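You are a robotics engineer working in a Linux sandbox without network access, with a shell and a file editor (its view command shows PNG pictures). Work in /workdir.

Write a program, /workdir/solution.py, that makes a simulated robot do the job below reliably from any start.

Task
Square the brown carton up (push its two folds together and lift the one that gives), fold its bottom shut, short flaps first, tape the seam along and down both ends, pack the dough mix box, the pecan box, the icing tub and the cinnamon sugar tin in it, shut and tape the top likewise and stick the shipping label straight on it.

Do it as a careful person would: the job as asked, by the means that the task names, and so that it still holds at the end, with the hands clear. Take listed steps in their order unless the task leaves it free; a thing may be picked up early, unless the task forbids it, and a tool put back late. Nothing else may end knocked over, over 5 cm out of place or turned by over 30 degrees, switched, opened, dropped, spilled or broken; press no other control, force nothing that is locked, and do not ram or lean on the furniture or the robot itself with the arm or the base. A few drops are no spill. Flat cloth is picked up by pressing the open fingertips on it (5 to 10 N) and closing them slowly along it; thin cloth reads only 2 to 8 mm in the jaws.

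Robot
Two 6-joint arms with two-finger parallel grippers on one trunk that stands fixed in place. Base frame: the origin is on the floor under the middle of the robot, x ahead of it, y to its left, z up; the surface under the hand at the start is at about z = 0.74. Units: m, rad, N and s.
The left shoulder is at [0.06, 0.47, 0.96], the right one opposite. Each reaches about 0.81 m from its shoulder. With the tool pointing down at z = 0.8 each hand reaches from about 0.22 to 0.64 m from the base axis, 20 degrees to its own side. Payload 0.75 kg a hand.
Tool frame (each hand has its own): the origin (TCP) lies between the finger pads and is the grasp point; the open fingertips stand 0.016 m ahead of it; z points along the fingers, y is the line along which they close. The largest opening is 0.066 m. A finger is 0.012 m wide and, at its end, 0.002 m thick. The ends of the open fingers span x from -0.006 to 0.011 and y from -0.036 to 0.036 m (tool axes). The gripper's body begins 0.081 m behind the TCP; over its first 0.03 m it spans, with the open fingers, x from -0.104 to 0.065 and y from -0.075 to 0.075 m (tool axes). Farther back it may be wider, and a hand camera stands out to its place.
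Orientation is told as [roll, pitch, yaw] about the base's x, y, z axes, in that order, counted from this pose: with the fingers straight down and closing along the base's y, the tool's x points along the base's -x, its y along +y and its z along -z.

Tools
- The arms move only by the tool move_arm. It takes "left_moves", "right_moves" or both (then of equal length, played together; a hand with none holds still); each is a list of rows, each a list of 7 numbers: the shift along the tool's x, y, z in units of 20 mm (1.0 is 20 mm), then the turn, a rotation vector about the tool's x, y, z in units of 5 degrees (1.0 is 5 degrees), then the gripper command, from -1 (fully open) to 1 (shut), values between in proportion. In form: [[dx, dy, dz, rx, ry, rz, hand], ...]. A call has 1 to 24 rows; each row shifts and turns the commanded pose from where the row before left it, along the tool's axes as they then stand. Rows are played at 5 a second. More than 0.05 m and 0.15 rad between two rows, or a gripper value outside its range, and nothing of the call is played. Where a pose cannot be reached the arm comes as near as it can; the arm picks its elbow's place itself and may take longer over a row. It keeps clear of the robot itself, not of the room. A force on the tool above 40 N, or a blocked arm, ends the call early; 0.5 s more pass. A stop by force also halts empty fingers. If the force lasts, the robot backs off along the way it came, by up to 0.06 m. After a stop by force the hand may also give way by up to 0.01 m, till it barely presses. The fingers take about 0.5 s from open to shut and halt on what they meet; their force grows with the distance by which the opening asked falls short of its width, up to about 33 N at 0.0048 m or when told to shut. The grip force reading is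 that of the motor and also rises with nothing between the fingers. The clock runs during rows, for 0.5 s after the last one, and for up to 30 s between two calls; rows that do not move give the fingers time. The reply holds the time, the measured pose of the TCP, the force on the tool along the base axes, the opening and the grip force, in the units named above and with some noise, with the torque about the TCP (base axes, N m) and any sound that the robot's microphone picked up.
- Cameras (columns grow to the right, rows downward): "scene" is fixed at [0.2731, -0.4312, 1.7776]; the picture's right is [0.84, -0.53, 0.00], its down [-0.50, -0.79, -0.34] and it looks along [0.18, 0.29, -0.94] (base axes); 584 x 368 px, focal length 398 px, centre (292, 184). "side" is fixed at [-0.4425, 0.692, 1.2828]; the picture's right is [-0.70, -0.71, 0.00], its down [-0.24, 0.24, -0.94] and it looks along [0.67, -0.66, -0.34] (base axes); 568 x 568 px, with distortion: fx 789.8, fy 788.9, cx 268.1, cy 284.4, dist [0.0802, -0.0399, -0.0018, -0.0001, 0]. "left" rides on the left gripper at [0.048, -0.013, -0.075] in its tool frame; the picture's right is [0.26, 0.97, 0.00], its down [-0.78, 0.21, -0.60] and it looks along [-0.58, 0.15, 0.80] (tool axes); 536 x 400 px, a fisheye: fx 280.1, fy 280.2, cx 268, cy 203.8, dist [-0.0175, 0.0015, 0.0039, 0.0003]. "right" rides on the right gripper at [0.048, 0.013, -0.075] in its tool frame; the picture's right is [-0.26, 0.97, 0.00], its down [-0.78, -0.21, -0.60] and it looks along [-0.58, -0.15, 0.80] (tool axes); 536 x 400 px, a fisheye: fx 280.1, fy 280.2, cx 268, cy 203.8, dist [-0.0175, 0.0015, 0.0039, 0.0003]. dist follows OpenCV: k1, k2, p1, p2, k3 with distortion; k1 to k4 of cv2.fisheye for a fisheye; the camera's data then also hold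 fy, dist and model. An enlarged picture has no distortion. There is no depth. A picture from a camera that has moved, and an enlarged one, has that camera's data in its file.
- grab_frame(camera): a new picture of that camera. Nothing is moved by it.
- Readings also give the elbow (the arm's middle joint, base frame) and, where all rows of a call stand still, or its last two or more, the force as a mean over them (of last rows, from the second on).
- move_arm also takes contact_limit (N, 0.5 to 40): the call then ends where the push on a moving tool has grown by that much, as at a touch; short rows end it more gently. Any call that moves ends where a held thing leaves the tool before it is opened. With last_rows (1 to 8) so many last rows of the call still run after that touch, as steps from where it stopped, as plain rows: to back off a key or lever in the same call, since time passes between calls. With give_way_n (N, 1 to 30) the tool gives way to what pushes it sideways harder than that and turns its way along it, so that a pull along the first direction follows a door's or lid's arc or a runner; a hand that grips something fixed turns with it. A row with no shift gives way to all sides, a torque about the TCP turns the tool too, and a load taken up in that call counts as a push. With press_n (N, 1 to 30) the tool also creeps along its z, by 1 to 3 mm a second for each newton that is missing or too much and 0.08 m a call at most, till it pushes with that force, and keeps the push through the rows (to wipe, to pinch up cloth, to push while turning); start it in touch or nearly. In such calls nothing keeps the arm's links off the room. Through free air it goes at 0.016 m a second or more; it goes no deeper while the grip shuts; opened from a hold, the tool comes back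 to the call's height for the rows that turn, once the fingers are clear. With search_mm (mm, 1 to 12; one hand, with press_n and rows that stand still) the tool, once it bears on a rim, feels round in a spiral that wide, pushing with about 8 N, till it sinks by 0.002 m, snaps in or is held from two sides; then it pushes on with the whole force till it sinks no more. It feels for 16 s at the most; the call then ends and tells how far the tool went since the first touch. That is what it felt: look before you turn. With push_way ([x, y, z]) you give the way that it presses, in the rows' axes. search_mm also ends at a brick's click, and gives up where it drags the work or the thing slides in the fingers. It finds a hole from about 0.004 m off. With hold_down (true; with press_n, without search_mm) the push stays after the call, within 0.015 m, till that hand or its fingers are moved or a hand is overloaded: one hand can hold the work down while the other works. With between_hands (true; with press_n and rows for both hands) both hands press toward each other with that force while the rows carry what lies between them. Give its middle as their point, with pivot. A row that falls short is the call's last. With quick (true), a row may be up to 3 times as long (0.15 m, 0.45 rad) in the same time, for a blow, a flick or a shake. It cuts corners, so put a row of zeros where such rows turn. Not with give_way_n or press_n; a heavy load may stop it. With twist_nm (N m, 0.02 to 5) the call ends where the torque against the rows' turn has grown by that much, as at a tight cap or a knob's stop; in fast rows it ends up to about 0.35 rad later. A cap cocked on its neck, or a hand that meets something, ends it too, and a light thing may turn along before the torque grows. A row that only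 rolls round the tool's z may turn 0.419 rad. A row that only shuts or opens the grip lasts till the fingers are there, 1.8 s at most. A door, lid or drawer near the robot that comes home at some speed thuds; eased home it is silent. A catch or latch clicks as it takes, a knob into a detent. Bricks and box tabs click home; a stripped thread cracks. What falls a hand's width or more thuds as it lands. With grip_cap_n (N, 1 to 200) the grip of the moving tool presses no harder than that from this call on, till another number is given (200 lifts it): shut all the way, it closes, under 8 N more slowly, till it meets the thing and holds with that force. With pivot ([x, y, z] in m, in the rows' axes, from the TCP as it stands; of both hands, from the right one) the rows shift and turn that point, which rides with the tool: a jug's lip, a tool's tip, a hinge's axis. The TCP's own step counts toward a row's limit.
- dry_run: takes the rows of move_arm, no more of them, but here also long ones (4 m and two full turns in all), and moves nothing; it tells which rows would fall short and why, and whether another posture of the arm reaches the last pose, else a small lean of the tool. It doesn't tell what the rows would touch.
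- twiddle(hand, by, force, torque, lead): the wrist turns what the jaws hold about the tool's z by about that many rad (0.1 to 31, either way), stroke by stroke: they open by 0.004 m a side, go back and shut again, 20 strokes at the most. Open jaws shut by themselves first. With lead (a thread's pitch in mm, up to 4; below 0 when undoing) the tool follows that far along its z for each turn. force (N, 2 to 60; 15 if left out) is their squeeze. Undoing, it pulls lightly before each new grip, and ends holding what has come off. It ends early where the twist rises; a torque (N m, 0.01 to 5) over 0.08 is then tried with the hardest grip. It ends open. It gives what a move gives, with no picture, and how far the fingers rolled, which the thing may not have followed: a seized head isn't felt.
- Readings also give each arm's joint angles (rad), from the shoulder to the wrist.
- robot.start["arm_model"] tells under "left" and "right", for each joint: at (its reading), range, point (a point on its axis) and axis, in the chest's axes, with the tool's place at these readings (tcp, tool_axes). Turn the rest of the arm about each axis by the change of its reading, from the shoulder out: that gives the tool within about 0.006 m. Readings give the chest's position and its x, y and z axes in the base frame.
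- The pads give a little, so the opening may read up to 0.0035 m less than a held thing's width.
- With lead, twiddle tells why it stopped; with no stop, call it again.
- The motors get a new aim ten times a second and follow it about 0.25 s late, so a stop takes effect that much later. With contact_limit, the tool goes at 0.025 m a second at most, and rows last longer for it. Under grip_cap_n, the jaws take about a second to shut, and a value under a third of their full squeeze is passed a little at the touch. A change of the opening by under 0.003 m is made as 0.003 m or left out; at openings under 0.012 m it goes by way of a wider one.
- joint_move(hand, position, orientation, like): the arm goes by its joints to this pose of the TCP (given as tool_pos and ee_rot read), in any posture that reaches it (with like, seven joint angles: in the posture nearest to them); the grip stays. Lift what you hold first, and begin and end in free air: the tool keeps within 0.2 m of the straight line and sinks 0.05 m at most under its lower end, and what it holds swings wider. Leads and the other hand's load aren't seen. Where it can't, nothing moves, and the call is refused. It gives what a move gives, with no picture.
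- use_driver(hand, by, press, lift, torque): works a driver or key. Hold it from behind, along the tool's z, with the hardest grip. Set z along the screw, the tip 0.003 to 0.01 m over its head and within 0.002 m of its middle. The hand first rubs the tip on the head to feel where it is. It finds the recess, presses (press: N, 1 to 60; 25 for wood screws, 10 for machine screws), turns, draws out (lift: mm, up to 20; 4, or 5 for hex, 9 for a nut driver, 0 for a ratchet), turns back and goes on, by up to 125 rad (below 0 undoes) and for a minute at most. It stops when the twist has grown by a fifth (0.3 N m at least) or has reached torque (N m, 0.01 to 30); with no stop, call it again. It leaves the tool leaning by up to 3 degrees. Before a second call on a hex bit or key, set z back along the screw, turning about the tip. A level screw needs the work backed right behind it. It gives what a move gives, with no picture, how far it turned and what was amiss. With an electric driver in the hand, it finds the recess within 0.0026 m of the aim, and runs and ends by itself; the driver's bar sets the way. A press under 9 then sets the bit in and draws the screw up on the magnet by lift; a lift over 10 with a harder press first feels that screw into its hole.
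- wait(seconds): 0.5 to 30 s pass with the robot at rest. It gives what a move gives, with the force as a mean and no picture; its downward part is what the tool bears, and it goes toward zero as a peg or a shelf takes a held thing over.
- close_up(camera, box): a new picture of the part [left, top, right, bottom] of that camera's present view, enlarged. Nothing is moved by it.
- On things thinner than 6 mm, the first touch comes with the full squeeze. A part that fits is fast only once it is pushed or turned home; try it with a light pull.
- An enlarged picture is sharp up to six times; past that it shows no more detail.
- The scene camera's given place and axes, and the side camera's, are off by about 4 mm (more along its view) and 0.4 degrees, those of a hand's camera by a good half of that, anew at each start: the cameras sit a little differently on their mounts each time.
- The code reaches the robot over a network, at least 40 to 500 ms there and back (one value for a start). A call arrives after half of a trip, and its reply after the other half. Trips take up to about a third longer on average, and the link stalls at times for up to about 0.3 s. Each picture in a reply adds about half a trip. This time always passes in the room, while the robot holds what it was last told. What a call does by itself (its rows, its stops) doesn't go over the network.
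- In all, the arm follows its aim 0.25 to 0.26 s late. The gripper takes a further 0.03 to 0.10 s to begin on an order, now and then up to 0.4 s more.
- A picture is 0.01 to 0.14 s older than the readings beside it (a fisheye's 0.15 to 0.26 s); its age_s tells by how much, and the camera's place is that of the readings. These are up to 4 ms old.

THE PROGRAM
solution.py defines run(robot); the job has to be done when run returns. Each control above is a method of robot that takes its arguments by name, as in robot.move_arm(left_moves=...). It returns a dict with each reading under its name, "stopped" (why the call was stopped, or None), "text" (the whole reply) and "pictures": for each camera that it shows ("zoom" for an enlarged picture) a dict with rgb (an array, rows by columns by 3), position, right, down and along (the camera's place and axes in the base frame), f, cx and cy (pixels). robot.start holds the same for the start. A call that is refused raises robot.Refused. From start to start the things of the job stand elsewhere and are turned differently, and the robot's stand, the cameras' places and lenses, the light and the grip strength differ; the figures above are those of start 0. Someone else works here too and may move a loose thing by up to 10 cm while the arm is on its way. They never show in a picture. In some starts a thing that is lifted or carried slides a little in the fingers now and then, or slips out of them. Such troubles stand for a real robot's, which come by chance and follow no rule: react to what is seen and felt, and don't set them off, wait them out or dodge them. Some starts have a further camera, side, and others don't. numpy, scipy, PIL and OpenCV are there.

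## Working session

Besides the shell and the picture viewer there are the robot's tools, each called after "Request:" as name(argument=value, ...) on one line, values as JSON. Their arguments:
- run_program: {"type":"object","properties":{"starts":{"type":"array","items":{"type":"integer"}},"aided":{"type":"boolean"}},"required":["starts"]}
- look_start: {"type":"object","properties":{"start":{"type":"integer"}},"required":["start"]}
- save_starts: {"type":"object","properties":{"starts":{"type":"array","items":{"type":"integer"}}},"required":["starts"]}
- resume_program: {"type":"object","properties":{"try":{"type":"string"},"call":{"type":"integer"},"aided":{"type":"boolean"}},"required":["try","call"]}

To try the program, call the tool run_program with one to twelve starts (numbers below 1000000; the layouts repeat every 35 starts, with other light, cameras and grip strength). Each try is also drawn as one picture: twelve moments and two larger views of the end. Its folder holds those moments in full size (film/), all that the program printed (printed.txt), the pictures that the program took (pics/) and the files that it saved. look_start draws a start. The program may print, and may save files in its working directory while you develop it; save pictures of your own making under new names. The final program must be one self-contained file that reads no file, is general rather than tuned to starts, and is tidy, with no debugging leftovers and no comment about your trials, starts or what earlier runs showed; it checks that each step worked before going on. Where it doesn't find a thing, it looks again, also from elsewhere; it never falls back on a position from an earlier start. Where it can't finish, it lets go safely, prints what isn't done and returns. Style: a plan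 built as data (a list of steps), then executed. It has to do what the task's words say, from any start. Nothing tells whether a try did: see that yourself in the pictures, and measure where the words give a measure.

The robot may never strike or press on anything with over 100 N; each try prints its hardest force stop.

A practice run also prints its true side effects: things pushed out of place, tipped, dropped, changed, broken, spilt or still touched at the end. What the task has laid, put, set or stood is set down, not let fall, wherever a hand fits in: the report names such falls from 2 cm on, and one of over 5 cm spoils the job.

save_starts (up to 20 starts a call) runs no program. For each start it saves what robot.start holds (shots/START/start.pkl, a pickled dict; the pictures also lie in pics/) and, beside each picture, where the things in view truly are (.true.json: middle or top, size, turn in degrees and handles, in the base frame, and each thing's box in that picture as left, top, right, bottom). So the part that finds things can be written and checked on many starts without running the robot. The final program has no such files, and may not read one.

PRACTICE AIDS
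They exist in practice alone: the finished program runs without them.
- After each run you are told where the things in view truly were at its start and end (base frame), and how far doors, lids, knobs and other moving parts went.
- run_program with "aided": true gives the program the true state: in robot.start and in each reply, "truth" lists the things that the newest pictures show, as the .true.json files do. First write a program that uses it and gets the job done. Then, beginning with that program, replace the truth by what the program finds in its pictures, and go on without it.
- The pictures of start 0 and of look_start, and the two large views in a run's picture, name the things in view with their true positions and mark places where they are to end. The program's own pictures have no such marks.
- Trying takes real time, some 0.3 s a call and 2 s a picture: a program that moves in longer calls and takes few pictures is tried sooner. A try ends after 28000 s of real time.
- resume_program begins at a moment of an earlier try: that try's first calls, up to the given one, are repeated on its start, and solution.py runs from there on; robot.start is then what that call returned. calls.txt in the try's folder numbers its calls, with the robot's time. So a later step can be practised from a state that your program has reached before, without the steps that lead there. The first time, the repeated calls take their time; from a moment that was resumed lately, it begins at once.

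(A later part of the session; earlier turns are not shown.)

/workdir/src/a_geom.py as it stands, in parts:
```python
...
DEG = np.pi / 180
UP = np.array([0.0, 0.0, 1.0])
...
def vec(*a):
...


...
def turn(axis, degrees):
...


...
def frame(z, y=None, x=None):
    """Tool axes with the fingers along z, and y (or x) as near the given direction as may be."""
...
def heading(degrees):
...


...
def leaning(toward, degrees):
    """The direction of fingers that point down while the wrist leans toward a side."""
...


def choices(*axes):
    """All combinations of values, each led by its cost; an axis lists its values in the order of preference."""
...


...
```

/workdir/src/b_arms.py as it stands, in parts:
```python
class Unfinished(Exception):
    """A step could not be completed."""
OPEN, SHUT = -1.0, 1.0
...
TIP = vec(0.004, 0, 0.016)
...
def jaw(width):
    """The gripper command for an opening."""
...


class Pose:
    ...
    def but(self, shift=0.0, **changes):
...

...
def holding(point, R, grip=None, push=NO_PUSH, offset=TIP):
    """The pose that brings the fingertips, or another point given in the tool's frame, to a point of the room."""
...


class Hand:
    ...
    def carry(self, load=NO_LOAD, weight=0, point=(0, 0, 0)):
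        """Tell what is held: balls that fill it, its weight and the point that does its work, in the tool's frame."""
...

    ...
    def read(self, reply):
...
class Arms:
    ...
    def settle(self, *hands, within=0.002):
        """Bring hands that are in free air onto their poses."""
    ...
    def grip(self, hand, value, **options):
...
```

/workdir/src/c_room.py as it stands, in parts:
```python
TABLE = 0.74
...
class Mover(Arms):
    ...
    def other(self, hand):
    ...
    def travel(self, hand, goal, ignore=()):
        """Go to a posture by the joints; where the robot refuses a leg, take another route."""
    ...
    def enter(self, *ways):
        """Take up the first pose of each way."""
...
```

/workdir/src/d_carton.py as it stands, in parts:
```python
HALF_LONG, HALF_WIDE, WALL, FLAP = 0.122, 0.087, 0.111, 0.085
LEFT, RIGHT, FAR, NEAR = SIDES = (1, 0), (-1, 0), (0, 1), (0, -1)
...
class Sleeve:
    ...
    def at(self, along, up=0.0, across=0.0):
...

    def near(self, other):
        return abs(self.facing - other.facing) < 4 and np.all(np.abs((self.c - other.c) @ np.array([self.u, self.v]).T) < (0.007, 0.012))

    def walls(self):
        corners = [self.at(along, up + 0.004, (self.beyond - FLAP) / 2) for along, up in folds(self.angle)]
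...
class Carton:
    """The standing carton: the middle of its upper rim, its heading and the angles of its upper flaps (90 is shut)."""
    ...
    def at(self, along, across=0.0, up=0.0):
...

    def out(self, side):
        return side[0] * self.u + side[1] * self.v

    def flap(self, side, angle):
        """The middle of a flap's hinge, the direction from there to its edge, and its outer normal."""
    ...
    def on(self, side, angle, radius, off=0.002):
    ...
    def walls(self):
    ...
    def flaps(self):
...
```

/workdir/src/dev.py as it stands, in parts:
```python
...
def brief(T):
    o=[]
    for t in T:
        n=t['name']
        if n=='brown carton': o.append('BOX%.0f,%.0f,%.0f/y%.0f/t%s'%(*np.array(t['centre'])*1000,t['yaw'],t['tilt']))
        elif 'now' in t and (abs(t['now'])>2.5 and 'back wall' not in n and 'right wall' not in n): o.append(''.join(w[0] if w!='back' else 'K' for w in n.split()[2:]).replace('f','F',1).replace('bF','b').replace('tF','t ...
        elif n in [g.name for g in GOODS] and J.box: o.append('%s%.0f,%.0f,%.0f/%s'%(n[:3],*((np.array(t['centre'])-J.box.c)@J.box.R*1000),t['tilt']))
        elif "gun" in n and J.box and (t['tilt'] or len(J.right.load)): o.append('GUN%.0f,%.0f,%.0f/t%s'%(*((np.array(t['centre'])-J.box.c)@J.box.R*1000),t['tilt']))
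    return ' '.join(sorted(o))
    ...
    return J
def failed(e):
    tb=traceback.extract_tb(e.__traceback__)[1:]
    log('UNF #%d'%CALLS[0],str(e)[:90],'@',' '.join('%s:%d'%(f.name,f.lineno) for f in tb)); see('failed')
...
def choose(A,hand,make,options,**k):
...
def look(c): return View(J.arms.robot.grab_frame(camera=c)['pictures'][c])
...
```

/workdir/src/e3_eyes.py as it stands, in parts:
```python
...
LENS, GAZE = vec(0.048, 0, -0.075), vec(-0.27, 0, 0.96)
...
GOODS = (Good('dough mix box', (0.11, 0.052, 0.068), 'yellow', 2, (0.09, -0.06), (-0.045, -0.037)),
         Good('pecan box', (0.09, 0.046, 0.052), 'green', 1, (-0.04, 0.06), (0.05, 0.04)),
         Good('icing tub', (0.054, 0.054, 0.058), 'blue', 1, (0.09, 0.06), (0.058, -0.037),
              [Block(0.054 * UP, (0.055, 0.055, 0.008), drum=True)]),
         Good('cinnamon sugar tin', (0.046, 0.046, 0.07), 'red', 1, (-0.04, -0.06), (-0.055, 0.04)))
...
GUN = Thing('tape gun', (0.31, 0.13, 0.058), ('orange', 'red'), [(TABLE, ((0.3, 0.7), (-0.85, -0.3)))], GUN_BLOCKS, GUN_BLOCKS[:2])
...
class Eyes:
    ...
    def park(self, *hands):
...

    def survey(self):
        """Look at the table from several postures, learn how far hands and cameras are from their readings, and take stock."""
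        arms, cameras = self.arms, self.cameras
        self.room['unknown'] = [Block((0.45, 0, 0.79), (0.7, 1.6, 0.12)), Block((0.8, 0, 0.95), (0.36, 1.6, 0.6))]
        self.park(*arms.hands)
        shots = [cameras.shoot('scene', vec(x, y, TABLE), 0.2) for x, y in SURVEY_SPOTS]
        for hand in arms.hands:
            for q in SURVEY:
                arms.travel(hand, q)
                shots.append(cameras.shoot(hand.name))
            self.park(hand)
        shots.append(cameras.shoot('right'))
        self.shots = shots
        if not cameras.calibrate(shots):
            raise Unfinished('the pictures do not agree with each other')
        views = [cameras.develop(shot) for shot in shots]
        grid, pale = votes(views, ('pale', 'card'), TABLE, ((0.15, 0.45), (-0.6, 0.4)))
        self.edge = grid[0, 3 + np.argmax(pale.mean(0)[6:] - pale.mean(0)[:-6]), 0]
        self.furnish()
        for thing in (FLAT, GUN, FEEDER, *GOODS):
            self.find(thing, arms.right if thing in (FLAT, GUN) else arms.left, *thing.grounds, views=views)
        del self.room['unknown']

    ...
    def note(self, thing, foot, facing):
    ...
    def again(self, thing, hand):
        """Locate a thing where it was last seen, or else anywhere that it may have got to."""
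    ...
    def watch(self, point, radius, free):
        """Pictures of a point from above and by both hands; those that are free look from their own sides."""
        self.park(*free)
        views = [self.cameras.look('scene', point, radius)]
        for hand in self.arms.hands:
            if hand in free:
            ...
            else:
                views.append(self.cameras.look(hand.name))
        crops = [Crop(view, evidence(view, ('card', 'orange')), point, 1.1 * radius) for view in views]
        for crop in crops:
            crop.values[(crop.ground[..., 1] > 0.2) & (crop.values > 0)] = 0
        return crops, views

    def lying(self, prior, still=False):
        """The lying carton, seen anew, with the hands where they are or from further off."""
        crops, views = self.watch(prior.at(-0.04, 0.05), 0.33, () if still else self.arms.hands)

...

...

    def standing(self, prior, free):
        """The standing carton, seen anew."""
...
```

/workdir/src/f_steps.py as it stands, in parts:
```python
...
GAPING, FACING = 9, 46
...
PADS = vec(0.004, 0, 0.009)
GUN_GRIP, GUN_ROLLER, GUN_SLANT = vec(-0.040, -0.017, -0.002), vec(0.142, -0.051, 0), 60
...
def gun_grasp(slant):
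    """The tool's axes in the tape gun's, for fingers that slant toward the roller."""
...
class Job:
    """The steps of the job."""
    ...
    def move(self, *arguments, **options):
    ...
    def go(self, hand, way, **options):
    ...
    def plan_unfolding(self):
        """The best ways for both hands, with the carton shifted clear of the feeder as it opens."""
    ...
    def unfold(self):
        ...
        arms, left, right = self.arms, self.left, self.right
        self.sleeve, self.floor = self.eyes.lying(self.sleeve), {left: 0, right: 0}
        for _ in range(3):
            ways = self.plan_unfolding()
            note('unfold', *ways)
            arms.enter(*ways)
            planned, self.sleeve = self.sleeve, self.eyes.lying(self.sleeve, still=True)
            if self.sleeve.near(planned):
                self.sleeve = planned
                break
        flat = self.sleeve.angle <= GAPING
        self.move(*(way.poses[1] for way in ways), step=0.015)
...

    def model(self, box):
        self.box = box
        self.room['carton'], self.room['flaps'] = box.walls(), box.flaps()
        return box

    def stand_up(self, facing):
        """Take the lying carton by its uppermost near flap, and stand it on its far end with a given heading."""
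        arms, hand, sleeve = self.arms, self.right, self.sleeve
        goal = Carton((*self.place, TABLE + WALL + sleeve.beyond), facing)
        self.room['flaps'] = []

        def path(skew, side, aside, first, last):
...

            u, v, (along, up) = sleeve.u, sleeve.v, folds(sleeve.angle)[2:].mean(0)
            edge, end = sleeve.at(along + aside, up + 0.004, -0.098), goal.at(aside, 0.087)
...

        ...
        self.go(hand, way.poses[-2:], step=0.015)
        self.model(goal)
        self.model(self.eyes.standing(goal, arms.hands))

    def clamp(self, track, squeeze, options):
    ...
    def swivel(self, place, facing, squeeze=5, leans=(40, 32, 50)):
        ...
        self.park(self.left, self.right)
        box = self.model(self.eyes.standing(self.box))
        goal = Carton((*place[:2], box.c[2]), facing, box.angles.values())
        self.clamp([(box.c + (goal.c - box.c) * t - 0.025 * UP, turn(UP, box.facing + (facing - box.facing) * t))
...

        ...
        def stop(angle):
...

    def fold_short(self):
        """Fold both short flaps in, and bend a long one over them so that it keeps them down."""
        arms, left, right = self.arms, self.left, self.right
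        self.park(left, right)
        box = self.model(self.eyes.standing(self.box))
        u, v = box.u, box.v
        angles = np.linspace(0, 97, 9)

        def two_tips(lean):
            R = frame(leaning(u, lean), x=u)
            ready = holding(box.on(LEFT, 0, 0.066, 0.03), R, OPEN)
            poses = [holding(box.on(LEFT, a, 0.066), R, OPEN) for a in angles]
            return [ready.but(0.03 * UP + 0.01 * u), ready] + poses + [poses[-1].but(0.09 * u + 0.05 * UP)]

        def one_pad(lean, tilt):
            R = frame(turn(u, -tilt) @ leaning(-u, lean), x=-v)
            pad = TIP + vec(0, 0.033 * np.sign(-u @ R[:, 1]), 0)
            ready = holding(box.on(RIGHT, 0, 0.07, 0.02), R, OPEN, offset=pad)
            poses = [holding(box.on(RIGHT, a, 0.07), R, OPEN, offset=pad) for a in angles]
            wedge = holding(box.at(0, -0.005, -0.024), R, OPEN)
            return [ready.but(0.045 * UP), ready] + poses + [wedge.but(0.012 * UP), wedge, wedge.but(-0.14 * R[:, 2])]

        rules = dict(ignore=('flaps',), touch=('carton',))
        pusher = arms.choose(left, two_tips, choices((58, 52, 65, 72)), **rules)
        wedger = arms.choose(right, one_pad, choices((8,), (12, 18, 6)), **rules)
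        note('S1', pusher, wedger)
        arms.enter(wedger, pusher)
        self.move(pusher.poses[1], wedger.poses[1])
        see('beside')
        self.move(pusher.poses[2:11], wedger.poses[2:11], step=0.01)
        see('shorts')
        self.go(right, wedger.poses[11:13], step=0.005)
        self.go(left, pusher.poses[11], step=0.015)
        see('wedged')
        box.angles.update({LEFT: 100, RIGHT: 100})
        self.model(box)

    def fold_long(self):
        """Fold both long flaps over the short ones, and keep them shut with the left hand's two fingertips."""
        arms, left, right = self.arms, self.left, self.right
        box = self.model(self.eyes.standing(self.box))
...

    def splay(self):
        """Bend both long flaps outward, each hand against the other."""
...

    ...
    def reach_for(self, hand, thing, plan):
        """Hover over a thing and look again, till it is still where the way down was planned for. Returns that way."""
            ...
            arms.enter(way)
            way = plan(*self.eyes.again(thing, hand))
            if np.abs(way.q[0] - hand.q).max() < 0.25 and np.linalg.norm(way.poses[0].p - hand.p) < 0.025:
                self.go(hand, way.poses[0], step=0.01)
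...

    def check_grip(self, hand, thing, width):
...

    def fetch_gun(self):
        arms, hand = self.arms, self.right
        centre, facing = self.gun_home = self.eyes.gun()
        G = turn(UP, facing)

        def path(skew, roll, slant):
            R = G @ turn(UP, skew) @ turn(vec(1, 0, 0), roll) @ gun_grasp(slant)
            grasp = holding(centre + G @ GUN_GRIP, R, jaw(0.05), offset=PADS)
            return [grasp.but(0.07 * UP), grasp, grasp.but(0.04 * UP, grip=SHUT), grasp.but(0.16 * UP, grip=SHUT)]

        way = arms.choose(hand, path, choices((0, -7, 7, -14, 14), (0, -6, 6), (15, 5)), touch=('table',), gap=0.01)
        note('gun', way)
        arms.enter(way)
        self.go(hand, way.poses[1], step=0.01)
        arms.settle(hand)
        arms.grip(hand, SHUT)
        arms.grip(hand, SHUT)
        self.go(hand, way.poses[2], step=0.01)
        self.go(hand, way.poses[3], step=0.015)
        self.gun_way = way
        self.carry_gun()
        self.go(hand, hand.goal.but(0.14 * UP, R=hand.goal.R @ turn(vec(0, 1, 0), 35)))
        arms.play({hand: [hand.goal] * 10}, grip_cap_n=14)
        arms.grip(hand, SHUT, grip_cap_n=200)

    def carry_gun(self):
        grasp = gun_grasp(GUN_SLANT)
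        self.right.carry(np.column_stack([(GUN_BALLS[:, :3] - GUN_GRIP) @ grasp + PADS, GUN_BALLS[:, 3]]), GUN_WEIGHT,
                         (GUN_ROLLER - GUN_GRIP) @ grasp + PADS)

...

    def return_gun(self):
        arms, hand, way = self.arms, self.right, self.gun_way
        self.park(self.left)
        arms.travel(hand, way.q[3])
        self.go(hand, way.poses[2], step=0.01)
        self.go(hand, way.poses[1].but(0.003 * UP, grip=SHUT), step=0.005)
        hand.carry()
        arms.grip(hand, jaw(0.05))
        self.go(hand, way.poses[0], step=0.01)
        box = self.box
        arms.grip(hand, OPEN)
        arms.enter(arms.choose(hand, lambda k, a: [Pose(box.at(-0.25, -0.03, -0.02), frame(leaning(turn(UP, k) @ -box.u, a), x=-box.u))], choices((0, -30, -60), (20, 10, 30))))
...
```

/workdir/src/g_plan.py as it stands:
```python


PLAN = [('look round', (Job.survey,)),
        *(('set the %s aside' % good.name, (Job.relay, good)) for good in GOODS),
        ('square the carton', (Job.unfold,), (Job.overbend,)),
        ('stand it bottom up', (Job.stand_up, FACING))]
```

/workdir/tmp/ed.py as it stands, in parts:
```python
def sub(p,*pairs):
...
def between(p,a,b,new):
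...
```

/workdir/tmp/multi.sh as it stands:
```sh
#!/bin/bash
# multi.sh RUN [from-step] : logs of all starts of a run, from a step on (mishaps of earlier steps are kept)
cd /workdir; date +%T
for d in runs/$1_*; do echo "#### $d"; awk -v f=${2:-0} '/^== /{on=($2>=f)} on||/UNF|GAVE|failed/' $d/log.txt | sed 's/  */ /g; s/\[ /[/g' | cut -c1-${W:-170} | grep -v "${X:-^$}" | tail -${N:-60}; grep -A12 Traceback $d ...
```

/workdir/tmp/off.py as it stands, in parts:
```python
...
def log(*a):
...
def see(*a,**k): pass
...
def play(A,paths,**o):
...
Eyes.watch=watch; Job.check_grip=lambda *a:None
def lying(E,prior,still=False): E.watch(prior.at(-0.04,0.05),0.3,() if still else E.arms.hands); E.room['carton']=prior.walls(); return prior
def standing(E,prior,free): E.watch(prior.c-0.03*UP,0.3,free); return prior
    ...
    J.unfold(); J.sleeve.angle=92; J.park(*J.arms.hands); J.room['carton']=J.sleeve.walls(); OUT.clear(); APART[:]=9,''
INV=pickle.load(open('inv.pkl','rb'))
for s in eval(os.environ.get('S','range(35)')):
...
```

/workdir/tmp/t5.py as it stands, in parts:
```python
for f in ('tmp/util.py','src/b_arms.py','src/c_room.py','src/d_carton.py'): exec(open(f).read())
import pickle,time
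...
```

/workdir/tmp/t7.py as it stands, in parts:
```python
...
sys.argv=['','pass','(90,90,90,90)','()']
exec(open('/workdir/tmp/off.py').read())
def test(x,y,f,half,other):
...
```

```bash
cd /workdir && tmp/multi.sh 099 5
```

```text
19:25:11
#### runs/099_start13
== 5 square the carton #186
 lying [0.446 -0.146 13.8 0. ] [0.97 0.02 0.2 ] | true BOX442,-150,742/y-77/t0
unfold l (-0.09,(0,0,0),55,45) m1.46 | r (-0.09,(0,0,0),20) m1.98
 lying [0.445 -0.147 14.04 0.6 ] [0.94 0.02 0.07] | true BOX442,-150,742/y-77/t0
k7 -0.0111 #224 |l e[-6 -2 -3] F[1 0 -4] w66.0 |r e[3 10 4] F[4 -10 -4] w66.0 BOX441,-147,743/y-75/t1 lw27
k10 -0.0509 #227 |l e[-8 -3 -4] F[1 -5 -6] w65.8 |r e[-2 3 0] F[4 -7 -6] w66.0 BOX439,-151,744/y-76/t1 lb4 lw59
held #237 |r e[-2 3 0] F[-3 -3 2] w66.0 BOX438,-143,742/y-78/t0 lw130
 lying [0.442 -0.207 14.28 72.5 ] [0.95 0.03 0.16] | true BOX436,-210,742/y-76/t0 lw72
UNF #249 the carton is not square @ overbend:1234
failed #251 |l e[-1 -1 0] F[-2 6 -2] w66.0 |r e[-2 0 0] F[4 -1 4] w66.0 BOX436,-210,742/y-76/t0 lw72
 lying [0.442 -0.209 13.8 71.3 ] [0.95 0.03 0.18] | true BOX436,-210,742/y-76/t0 lw72
unfold l (0.025,(0,0,0),24,0) m1.91 | r (0.025,(0,0,0),20) m1.97
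 lying [0.437 -0.206 14.84 72.5 ] [0.9 0.02 0.13] | true BOX436,-210,742/y-76/t0 lw72
k7 -0.0346 #284 |l e[-7 -4 -5] F[10 -11 -11] w65.9 |r e[-6 11 0] F[-4 -2 -3] w66.0 BOX438,-227,744/y-76/t1 lw100
held #292 |r e[-1 0 2] F[-1 -3 12] w65.8 BOX436,-204,742/y-74/t0 lw135
 lying [0.441 -0.203 17.32 94.3 ] [0.95 0.02 0.17] | true BOX435,-204,742/y-74/t0 lw94
== 6 stand it bottom up #306
T1 r (-10,1,-0.01,25,87) m1.72
 lying [0.44 -0.204 17.56 93.7 ] [0.94 0.02 0.1 ] | true BOX435,-204,742/y-74/t0 lw94
pinch #318 |l e[-1 -2 0] F[0 4 0] w66.0 |r e[1 1 1] F[0 1 -8] w3.2 BOX430,-205,745/y-73/t3 Kb-15 lw94
carried #321 |r e[0 0 -2] F[-12 -12 -5] w2.5 BOX331,-235,888/y-45/t81 Kb-6 lw90
 standing [-2.12 0.4 -0.17 46. 0. 3.52 0. -0.48] [0.92 0.03 0.14] | true BOX331,-233,881/y-44/t90 Kb-3 cin-217,393,-68/0 dou-124,298,-69/0 ici-41,382,-74/0 lw90 pec-130,4
```

```bash
cd /workdir && cat > tmp/e.py <<'E'
exec(open('/workdir/tmp/ed.py').read())
sub('e3_eyes.py','''            else:
                views.append(self.cameras.look(hand.name))
''','''            elif np.linalg.norm(hand.p + hand.R @ LENS - point) > 0.24 and not hand.weight:
                views.append(self.cameras.look(hand.name))
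''')
sub('d_carton.py','''    def out(self, side):''','''    def near(self, other):
        return abs(self.facing - other.facing) < 5 and np.linalg.norm(self.c - other.c) < 0.012

    def out(self, side):''')
sub('f_steps.py','''        for _ in range(3):
            ways = self.plan_unfolding()
            note('unfold', *ways)
            arms.enter(*ways)
            planned, self.sleeve = self.sleeve, self.eyes.lying(self.sleeve, still=True)
            if self.sleeve.near(planned):
                self.sleeve = planned
                break
''','''        ways = self.approach(self.plan_unfolding, self.lies_still)
''','''    def survey(self):''','''    def approach(self, plan, still):
        """Take up the first poses of the planned ways; plan anew till a look from there finds the carton unmoved."""
        for _ in range(3):
            ways = plan()
            note('approach', *ways)
            self.arms.enter(*ways)
            if still():
                return ways
        raise Unfinished('the carton does not stay in its place')

    def lies_still(self):
        seen = self.eyes.lying(self.sleeve, ())
        if not seen.near(self.sleeve):
            self.sleeve = seen
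        return self.sleeve is not seen

    def stands_still(self):
        seen = self.eyes.standing(self.box, ())
        if not seen.near(self.box):
            self.model(Carton(seen.c, seen.facing, self.box.angles.values()))
            return False
        return True

    def survey(self):''','self.eyes.lying(self.sleeve)','self.eyes.lying(self.sleeve, self.arms.hands)',
'''        for _ in range(3):
            way = arms.choose(hand, path, choices((15, 25, 5, -10, 35), (1, -1), (-0.01, -0.04, 0.03), (25, 35), (91, 87, 83, 79)),
                              ignore=('carton',))
            note('T1', way)
            arms.enter(way)
            planned, sleeve = sleeve, self.eyes.lying(sleeve, still=True)
            if sleeve.near(planned):
                break
''','''        options = choices((15, 25, 5, -10, 35), (1, -1), (-0.01, -0.04, 0.03), (25, 35), (91, 87, 83, 79))
        way, = self.approach(lambda: [arms.choose(hand, path, options, ignore=('carton',))], self.lies_still)
''','''        arms, hand, sleeve = self.arms, self.right, self.sleeve
        goal = Carton((*self.place, TABLE + WALL + sleeve.beyond), facing)''','''        arms, hand = self.arms, self.right
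        goal = Carton((*self.place, TABLE + WALL + self.sleeve.beyond), facing)''',
'''            u, v, (along, up) = sleeve.u''','''            sleeve = self.sleeve
            u, v, (along, up) = sleeve.u''',
'''            way = plan(*self.eyes.again(thing, hand))
''','''            old = self.eyes.places[thing.name][0]
            way = plan(*self.eyes.again(thing, hand))
            if np.linalg.norm(old - self.eyes.places[thing.name][0]) > 0.008: log('   MOVED', thing.name, self.eyes.places[thing.name][0] - old)
''')
sub('e3_eyes.py','''def lying(self, prior, still=False):
        """The lying carton, seen anew, with the hands where they are or from further off."""''','''def lying(self, prior, free):
        """The lying carton, seen anew."""''','() if still else self.arms.hands','free')
between('f_steps.py','    def fold_short(','    def splay(','''    def fold_short(self):
        """Fold both short flaps in, and wedge the right hand's fingers between their edges to keep them down."""
        arms, left, right, angles = self.arms, self.left, self.right, np.linspace(0, 97, 9)

        def two_tips(lean):
            box = self.box
            R = frame(leaning(box.u, lean), x=box.u)
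            ready = holding(box.on(LEFT, min(0, box.angles[LEFT]), 0.066, 0.03), R, OPEN)
            poses = [holding(box.on(LEFT, a, 0.066), R, OPEN) for a in angles]
            return [ready.but(0.03 * UP + 0.01 * box.u), ready] + poses + [poses[-1].but(0.09 * box.u + 0.05 * UP)]

        def one_pad(lean, tilt):
            box = self.box
            R = frame(turn(box.u, -tilt) @ leaning(-box.u, lean), x=-box.v)
            pad = TIP + vec(0, 0.033 * np.sign(-box.u @ R[:, 1]), 0)
            ready = holding(box.on(RIGHT, min(0, box.angles[RIGHT]), 0.07, 0.02), R, OPEN, offset=pad)
            poses = [holding(box.on(RIGHT, a, 0.07), R, OPEN, offset=pad) for a in angles]
            wedge = holding(box.at(0, -0.005, -0.024), R, OPEN)
            return [ready.but(0.045 * UP), ready] + poses + [wedge.but(0.012 * UP), wedge, wedge.but(-0.14 * R[:, 2])]

        def plan():
            rules = dict(ignore=('flaps',), touch=('carton',))
            return (arms.choose(right, one_pad, choices((8, 14), (12, 18, 6, 24)), **rules),
                    arms.choose(left, two_tips, choices((58, 52, 65, 72)), **rules))

        self.model(self.eyes.standing(self.box, arms.hands))
        wedger, pusher = self.approach(plan, self.stands_still)
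        self.move(pusher.poses[1], wedger.poses[1], step=0.015)
        arms.settle(left, right, within=0.003)
        self.move(pusher.poses[2:11], wedger.poses[2:11], step=0.01)
        see('shorts')
        self.go(right, wedger.poses[11:13], step=0.005)
        self.go(left, pusher.poses[11], step=0.015)
        see('wedged')
        self.model(self.box, {LEFT: 95, RIGHT: 95})

    def fold_long(self):
        """Fold both long flaps over the short ones, and keep them shut with the left hand's two fingertips."""
        arms, left, right = self.arms, self.left, self.right
        box = self.model(self.eyes.standing(self.box, [left]), {LEFT: 95, RIGHT: 95})
        u, v = box.u, box.v

        def pinch(lean, side):
            def pose(angle, back, grip):
                hinge, along, _ = box.flap(FAR, angle)
                z = -along * np.cos(lean * DEG) - u * np.sin(lean * DEG)
                return holding(hinge + 0.038 * along + 0.072 * u - back * z, frame(z, x=-side * u), grip)

            now = box.angles[FAR]
            return ([pose(now, 0.09, jaw(0.05)), pose(now, 0, jaw(0.05))]
                    + [pose(a, 0, SHUT) for a in (*np.linspace(now, 64, 5)[1:], 52, 40)] + [pose(40, 0.09, jaw(0.03))])

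        def finger(lean, away):
            def pose(angle, along=0.07, off=0.003):
                return holding(box.on(NEAR, angle, 0.062, off) + along * u, R, SHUT)

            toward, now = heading(box.facing + away), min(0, box.angles[NEAR])
            R = frame(leaning(toward, lean), x=toward)
            return ([pose(now, off=0.03).but(0.05 * UP), pose(now, off=0.03)] + [pose(a) for a in (now, 15, 30, 45, 60, 75, 88)]
                    + [pose(88, -0.04), pose(90, -0.04, 0.08)])

        def straddle(lean, along):
            R = frame(leaning(u, lean), x=u)
            return [holding(box.at(along, across, up), R, OPEN)
                    for across, up in ((0.035, 0.095), (0.032, 0.055), (0.012, 0.038), (0, 0.02), (0, 0.002))]

        rules = dict(ignore=('flaps',), touch=('carton',), gap=0.01)
        bender = arms.choose(left, pinch, choices((52, 58, 46, 64, 70), (1, -1)), **rules)
        closer = arms.choose(right, finger, choices((35, 28, 45), (210, 230, 190)), **rules)
        holder = arms.choose(left, straddle, choices((50, 56, 44), (0.045, 0.06)), **rules)
        note('S3', bender, closer, holder)
        arms.enter(bender)
        arms.settle(left, within=0.003)
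        self.go(left, bender.poses[1], step=0.015)
        arms.grip(left, SHUT)
        see('pinch')
        self.go(left, bender.poses[2:6], spin=4)
        see('bent')
        arms.grip(right, SHUT)
        self.go(right, right.goal.but(-0.14 * right.goal.R[:, 2]), step=0.012)
        self.model(box, {FAR: 60})
        arms.enter(closer)
        self.go(right, closer.poses[1], step=0.015)
        self.move([bender.poses[k].but(push=-force * v) for k, force in zip((5, 5, 5, 5, 6, 7, 7), (0, 3, 4, 3, 1.5, 0, 0))],
                  closer.poses[2:9], step=0.01, spin=4)
        see('near')
        self.go(right, closer.poses[9], step=0.015)
        self.go(right, closer.poses[9].but(-0.006 * UP, push=-12 * UP), step=0.005)
        arms.grip(left, jaw(0.03))
        self.go(left, bender.poses[8], step=0.015)
        self.model(box, {NEAR: 90, FAR: 35})
        see('released')
        arms.enter(holder)
        self.go(left, holder.poses[1:], step=0.01)
        self.go(left, holder.poses[-1].but(-0.008 * UP, push=-14 * UP), step=0.005)
        self.go(right, [closer.poses[9], closer.poses[10]], step=0.015)
        self.model(box, dict.fromkeys(SIDES, 90))
        see('held')
        self.model(self.eyes.standing(box, [right]))

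''')
sub('f_steps.py','''    def model(self, box):
        self.box = box
''','''    def model(self, box, angles=()):
        """Put the standing carton into the room, with what is known of its flaps."""
        self.box = box
        box.angles.update(angles)
''','''            self.model(Carton(seen.c, seen.facing, self.box.angles.values()))''','''            self.model(seen, self.box.angles)''',
'''        self.model(goal)
        self.model(self.eyes.standing(goal, arms.hands))
''','''        self.model(goal)
''')
between('f_steps.py','    def fetch_gun(','    def carry_gun(','''    def fetch_gun(self):
        """Take the tape gun by its handle, and let it swing in the fingers till it hangs against its stop."""
        arms, hand = self.arms, self.right

        def plan(foot, facing):
            def path(skew, roll, slant):
                R = turn(UP, facing + skew) @ turn(vec(1, 0, 0), roll) @ gun_grasp(slant)
                grasp = holding(foot + turn(UP, facing) @ GUN_GRIP + 0.029 * UP, R, jaw(0.05), offset=PADS)
                return [grasp.but(0.09 * UP, grip=OPEN), grasp.but(0.05 * UP), grasp, grasp.but(0.04 * UP, grip=SHUT),
                        grasp.but(0.16 * UP, grip=SHUT)]

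            return arms.choose(hand, path, choices((0, -7, 7, -14, 14), (0, -6, 6), (15, 5)), touch=('table', GUN.name), gap=0.01)

        way = self.gun_way = self.reach_for(hand, GUN, plan)
        note('gun', way)
        self.go(hand, way.poses[1:3], step=0.01)
        arms.settle(hand)
        arms.play({hand: [hand.goal.but(grip=SHUT)] * 6})
        self.check_grip(hand, GUN, 0.023)
        self.go(hand, way.poses[3:], step=0.012)
        del self.room[GUN.name]
        self.carry_gun()
        self.go(hand, hand.goal.but(0.14 * UP, R=hand.goal.R @ turn(vec(0, 1, 0), 35)))
        arms.play({hand: [hand.goal] * 10}, grip_cap_n=14)
        arms.grip(hand, SHUT, grip_cap_n=200)
        self.check_grip(hand, GUN, 0.023)
        see('gun', P=hand.p)

''')
between('f_steps.py','    def return_gun(',None,'''    def return_gun(self):
        arms, hand, way = self.arms, self.right, self.gun_way
        self.park(self.left)
        arms.travel(hand, way.q[4])
        self.go(hand, way.poses[3], step=0.01)
        self.go(hand, way.poses[2].but(0.003 * UP, grip=SHUT), step=0.005)
        hand.carry()
        arms.grip(hand, jaw(0.05))
        self.go(hand, way.poses[1::-1], step=0.01)
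        self.eyes.again(GUN, hand)
''')
sub('f_steps.py','''        box = self.model(self.eyes.standing(self.box))
        u, v, end, shift''','''        box = self.box
        u, v, end, shift''')
sub('g_plan.py',"(Job.stand_up, FACING))]","(Job.stand_up, FACING)),\n        ('fold the bottom', (Job.fold_short,), (Job.fold_long,)),\n        ('fetch the gun', (Job.fetch_gun,)),\n        ('tape the bottom', (Job.tape,)),\n        ('return the gun', (Job.return_gun,))]")
sub('dev.py',"elif n in [g.name for g in GOODS] and J.box:","elif n in [g.name for g in GOODS] and J.box and t['centre'][0]>0.2:")
sub('dev.py',"def failed(e):","ATT=[4]\ndef failed(e):")
s=open('/workdir/tmp/off.py').read()
s=s.replace("def lying(E,prior,still=False): E.watch(prior.at(-0.04,0.05),0.3,() if still else E.arms.hands);","def lying(E,prior,free): E.watch(prior.at(-0.04,0.05),0.3,free);").replace("E.room['carton']=prior.walls(); return prior","E.room['carton']=prior.walls(); return copy.copy(prior)")
s=s.replace("INV=pickle","def stood(h=0.937,a=(0,0,0,0),d=(0,0,0)): J.model(Carton(vec(*J.place,h)+(*d[:2],0),FACING+d[2],a))\nINV=pickle")
open('/workdir/tmp/off.py','w').write(s)
E
python3 tmp/e.py && PRE='ATTEMPTS=1; globals().update(locals())' tmp/b.sh 7 10 099 && W=200 python3 tmp/off.py 'stood(); J.fold_short(); J.fold_long(); J.fetch_gun(); J.tape(); J.return_gun(); OUT[:]=[o for o in OUT if o[0]=="!" or min(float(x[:3]) for x in o.split(")")[1:])<1.3]' 2>&1 | cut -c1-200
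```

```text
resume runs/099_start13 call 342
0 approach (8,12)2.0,(58)2.0 S3 (52,1)1.9,(35,210)2.0,(50,0.045)2.0 gun (0,0,15)2.0 tape (48,45)2.0,(-4,-15,-62)1.9 UNF the tape does not stick |22 approach 1s
1 approach (8,12)2.0,(58)2.0 S3 (52,1)1.9,(35,210)2.0,(50,0.045)2.0 gun (0,0,15)2.0 tape (48,45)2.0,(-4,-15,-62)1.9 UNF the tape does not stick |22 approach 1s
2 approach (8,12)2.0,(58)2.0 S3 (52,1)1.9,(35,210)2.0,(50,0.045)2.0 gun (0,0,15)2.0 tape (48,45)2.0,(-4,-15,-62)1.9 UNF the tape does not stick |22 approach 1s
3 approach (8,12)2.0,(58)2.0 S3 (52,1)1.9,(35,210)2.0,(50,0.045)2.0 gun (-14,-6,15)1.7 tape (48,45)2.0,(-4,-15,-62)1.9 UNF the tape does not stick |22 approach 1s
4 approach (8,12)2.0,(58)2.0 S3 (52,1)1.9,(35,210)2.0,(50,0.045)2.0 gun (-7,-6,15)1.9 tape (48,45)2.0,(-4,-15,-62)1.9 UNF the tape does not stick |22 approach 1s
5 approach (8,12)2.0,(58)2.0 S3 (52,1)1.9,(35,210)2.0,(50,0.045)2.0 gun (0,0,15)2.0 tape (48,45)2.0,(-4,-15,-62)1.9 UNF the tape does not stick |22 approach 1s
6 approach (8,12)2.0,(58)2.0 S3 (52,1)1.9,(35,210)2.0,(50,0.045)2.0 gun (0,6,5)1.8 tape (48,45)2.0,(-4,-15,-62)1.9 UNF the tape does not stick |22 approach 1s
7 approach (8,12)2.0,(58)2.0 S3 (52,1)1.9,(35,210)2.0,(50,0.045)2.0 gun (0,-6,15)1.9 tape (48,45)2.0,(-4,-15,-62)1.9 UNF the tape does not stick |22 approach 1s
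8 approach (8,12)2.0,(58)2.0 S3 (52,1)1.9,(35,210)2.0,(50,0.045)2.0 gun (0,0,15)2.0 tape (48,45)2.0,(-4,-15,-62)1.9 UNF the tape does not stick |22 approach 1s
9 approach (8,12)2.0,(58)2.0 S3 (52,1)1.9,(35,210)2.0,(50,0.045)2.0 gun (0,0,15)2.0 tape (48,45)2.0,(-4,-15,-62)1.9 UNF the tape does not stick |22 approach 1s
10 approach (8,12)2.0,(58)2.0 S3 (52,1)1.9,(35,210)2.0,(50,0.045)2.0 gun (0,0,15)2.0 tape (48,45)2.0,(-4,-15,-62)1.9 UNF the tape does not stick |22 approach 1s
11 approach (8,12)2.0,(58)2.0 S3 (52,1)1.9,(35,210)2.0,(50,0.045)2.0 gun (0,0,5)1.9 tape (48,45)2.0,(-4,-15,-62)1.9 UNF the tape does not stick |22 approach 1s
12 approach (8,12)2.0,(58)2.0 S3 (52,1)1.9,(35,210)2.0,(50,0.045)2.0 gun (0,0,15)2.0 tape (48,45)2.0,(-4,-15,-62)1.9 UNF the tape does not stick |22 approach 1s
13 approach (8,12)2.0,(58)2.0 S3 (52,1)1.9,(35,210)2.0,(50,0.045)2.0 gun (0,0,15)2.0 tape (48,45)2.0,(-4,-15,-62)1.9 UNF the tape does not stick |22 approach 1s
14 approach (8,12)2.0,(58)2.0 S3 (52,1)1.9,(35,210)2.0,(50,0.045)2.0 gun (0,0,15)2.0 tape (48,45)2.0,(-4,-15,-62)1.9 UNF the tape does not stick |22 approach 1s
15 approach (8,12)2.0,(58)2.0 S3 (52,1)1.9,(35,210)2.0,(50,0.045)2.0 gun (0,0,15)2.0 tape (48,45)2.0,(-4,-15,-62)1.9 UNF the tape does not stick |22 approach 1s
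16 approach (8,12)2.0,(58)2.0 S3 (52,1)1.9,(35,210)2.0,(50,0.045)2.0 gun (0,0,5)1.9 tape (48,45)2.0,(-4,-15,-62)1.9 UNF the tape does not stick |22 approach 1s
17 approach (8,12)2.0,(58)2.0 S3 (52,1)1.9,(35,210)2.0,(50,0.045)2.0 gun (0,0,5)1.9 tape (48,45)2.0,(-4,-15,-62)1.9 UNF the tape does not stick |22 approach 1s
18 approach (8,12)2.0,(58)2.0 S3 (52,1)1.9,(35,210)2.0,(50,0.045)2.0 gun (0,0,15)2.0 tape (48,45)2.0,(-4,-15,-62)1.9 UNF the tape does not stick |22 approach 1s
19 approach (8,12)2.0,(58)2.0 S3 (52,1)1.9,(35,210)2.0,(50,0.045)2.0 gun (0,0,15)2.0 tape (48,45)2.0,(-4,-15,-62)1.9 UNF the tape does not stick |22 approach 1s
20 approach (8,12)2.0,(58)2.0 S3 (52,1)1.9,(35,210)2.0,(50,0.045)2.0 gun (0,6,5)1.8 tape (48,45)2.0,(-4,-15,-62)1.9 UNF the tape does not stick |22 approach 1s
21 approach (8,12)2.0,(58)2.0 S3 (52,1)1.9,(35,210)2.0,(50,0.045)2.0 gun (0,0,5)1.9 tape (48,45)2.0,(-4,-15,-62)1.9 UNF the tape does not stick |22 approach 1s
22 approach (8,12)2.0,(58)2.0 S3 (52,1)1.9,(35,210)2.0,(50,0.045)2.0 gun (0,0,15)2.0 tape (48,45)2.0,(-4,-15,-62)1.9 UNF the tape does not stick |22 approach 1s
23 approach (8,12)2.0,(58)2.0 S3 (52,1)1.9,(35,210)2.0,(50,0.045)2.0 gun (0,0,5)1.9 tape (48,45)2.0,(-4,-15,-62)1.9 UNF the tape does not stick |22 approach 1s
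24 approach (8,12)2.0,(58)2.0 S3 (52,1)1.9,(35,210)2.0,(50,0.045)2.0 gun (-14,-6,15)1.8 tape (48,45)2.0,(-4,-15,-62)1.9 UNF the tape does not stick |22 approach 1s
25 approach (8,12)2.0,(58)2.0 S3 (52,1)1.9,(35,210)2.0,(50,0.045)2.0 gun (0,0,15)2.0 tape (48,45)2.0,(-4,-15,-62)1.9 UNF the tape does not stick |22 approach 1s
26 approach (8,12)2.0,(58)2.0 S3 (52,1)1.9,(35,210)2.0,(50,0.045)2.0 gun (0,0,15)1.9 tape (48,45)2.0,(-4,-15,-62)1.9 UNF the tape does not stick |22 approach 1s
27 approach (8,12)2.0,(58)2.0 S3 (52,1)1.9,(35,210)2.0,(50,0.045)2.0 gun (-14,-6,15)1.8 tape (48,45)2.0,(-4,-15,-62)1.9 UNF the tape does not stick |22 approach 1s
28 approach (8,12)2.0,(58)2.0 S3 (52,1)1.9,(35,210)2.0,(50,0.045)2.0 gun (0,0,15)2.0 tape (48,45)2.0,(-4,-15,-62)1.9 UNF the tape does not stick |22 approach 1s
29 approach (8,12)2.0,(58)2.0 S3 (52,1)1.9,(35,210)2.0,(50,0.045)2.0 gun (0,0,15)2.0 tape (48,45)2.0,(-4,-15,-62)1.9 UNF the tape does not stick |22 approach 1s
30 approach (8,12)2.0,(58)2.0 S3 (52,1)1.9,(35,210)2.0,(50,0.045)2.0 gun (0,0,15)2.0 tape (48,45)2.0,(-4,-15,-62)1.9 UNF the tape does not stick |22 approach 1s
31 approach (8,12)2.0,(58)2.0 S3 (52,1)1.9,(35,210)2.0,(50,0.045)2.0 gun (0,0,15)2.0 tape (48,45)2.0,(-4,-15,-62)1.9 UNF the tape does not stick |22 approach 1s
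32 approach (8,12)2.0,(58)2.0 S3 (52,1)1.9,(35,210)2.0,(50,0.045)2.0 gun (0,0,15)2.0 tape (48,45)2.0,(-4,-15,-62)1.9 UNF the tape does not stick |22 approach 1s
33 approach (8,12)2.0,(58)2.0 S3 (52,1)1.9,(35,210)2.0,(50,0.045)2.0 gun (0,0,15)2.0 tape (48,45)2.0,(-4,-15,-62)1.9 UNF the tape does not stick |22 approach 1s
34 approach (8,12)2.0,(58)2.0 S3 (52,1)1.9,(35,210)2.0,(50,0.045)2.0 gun (0,0,15)2.0 tape (48,45)2.0,(-4,-15,-62)1.9 UNF the tape does not stick |22 approach 1s
```

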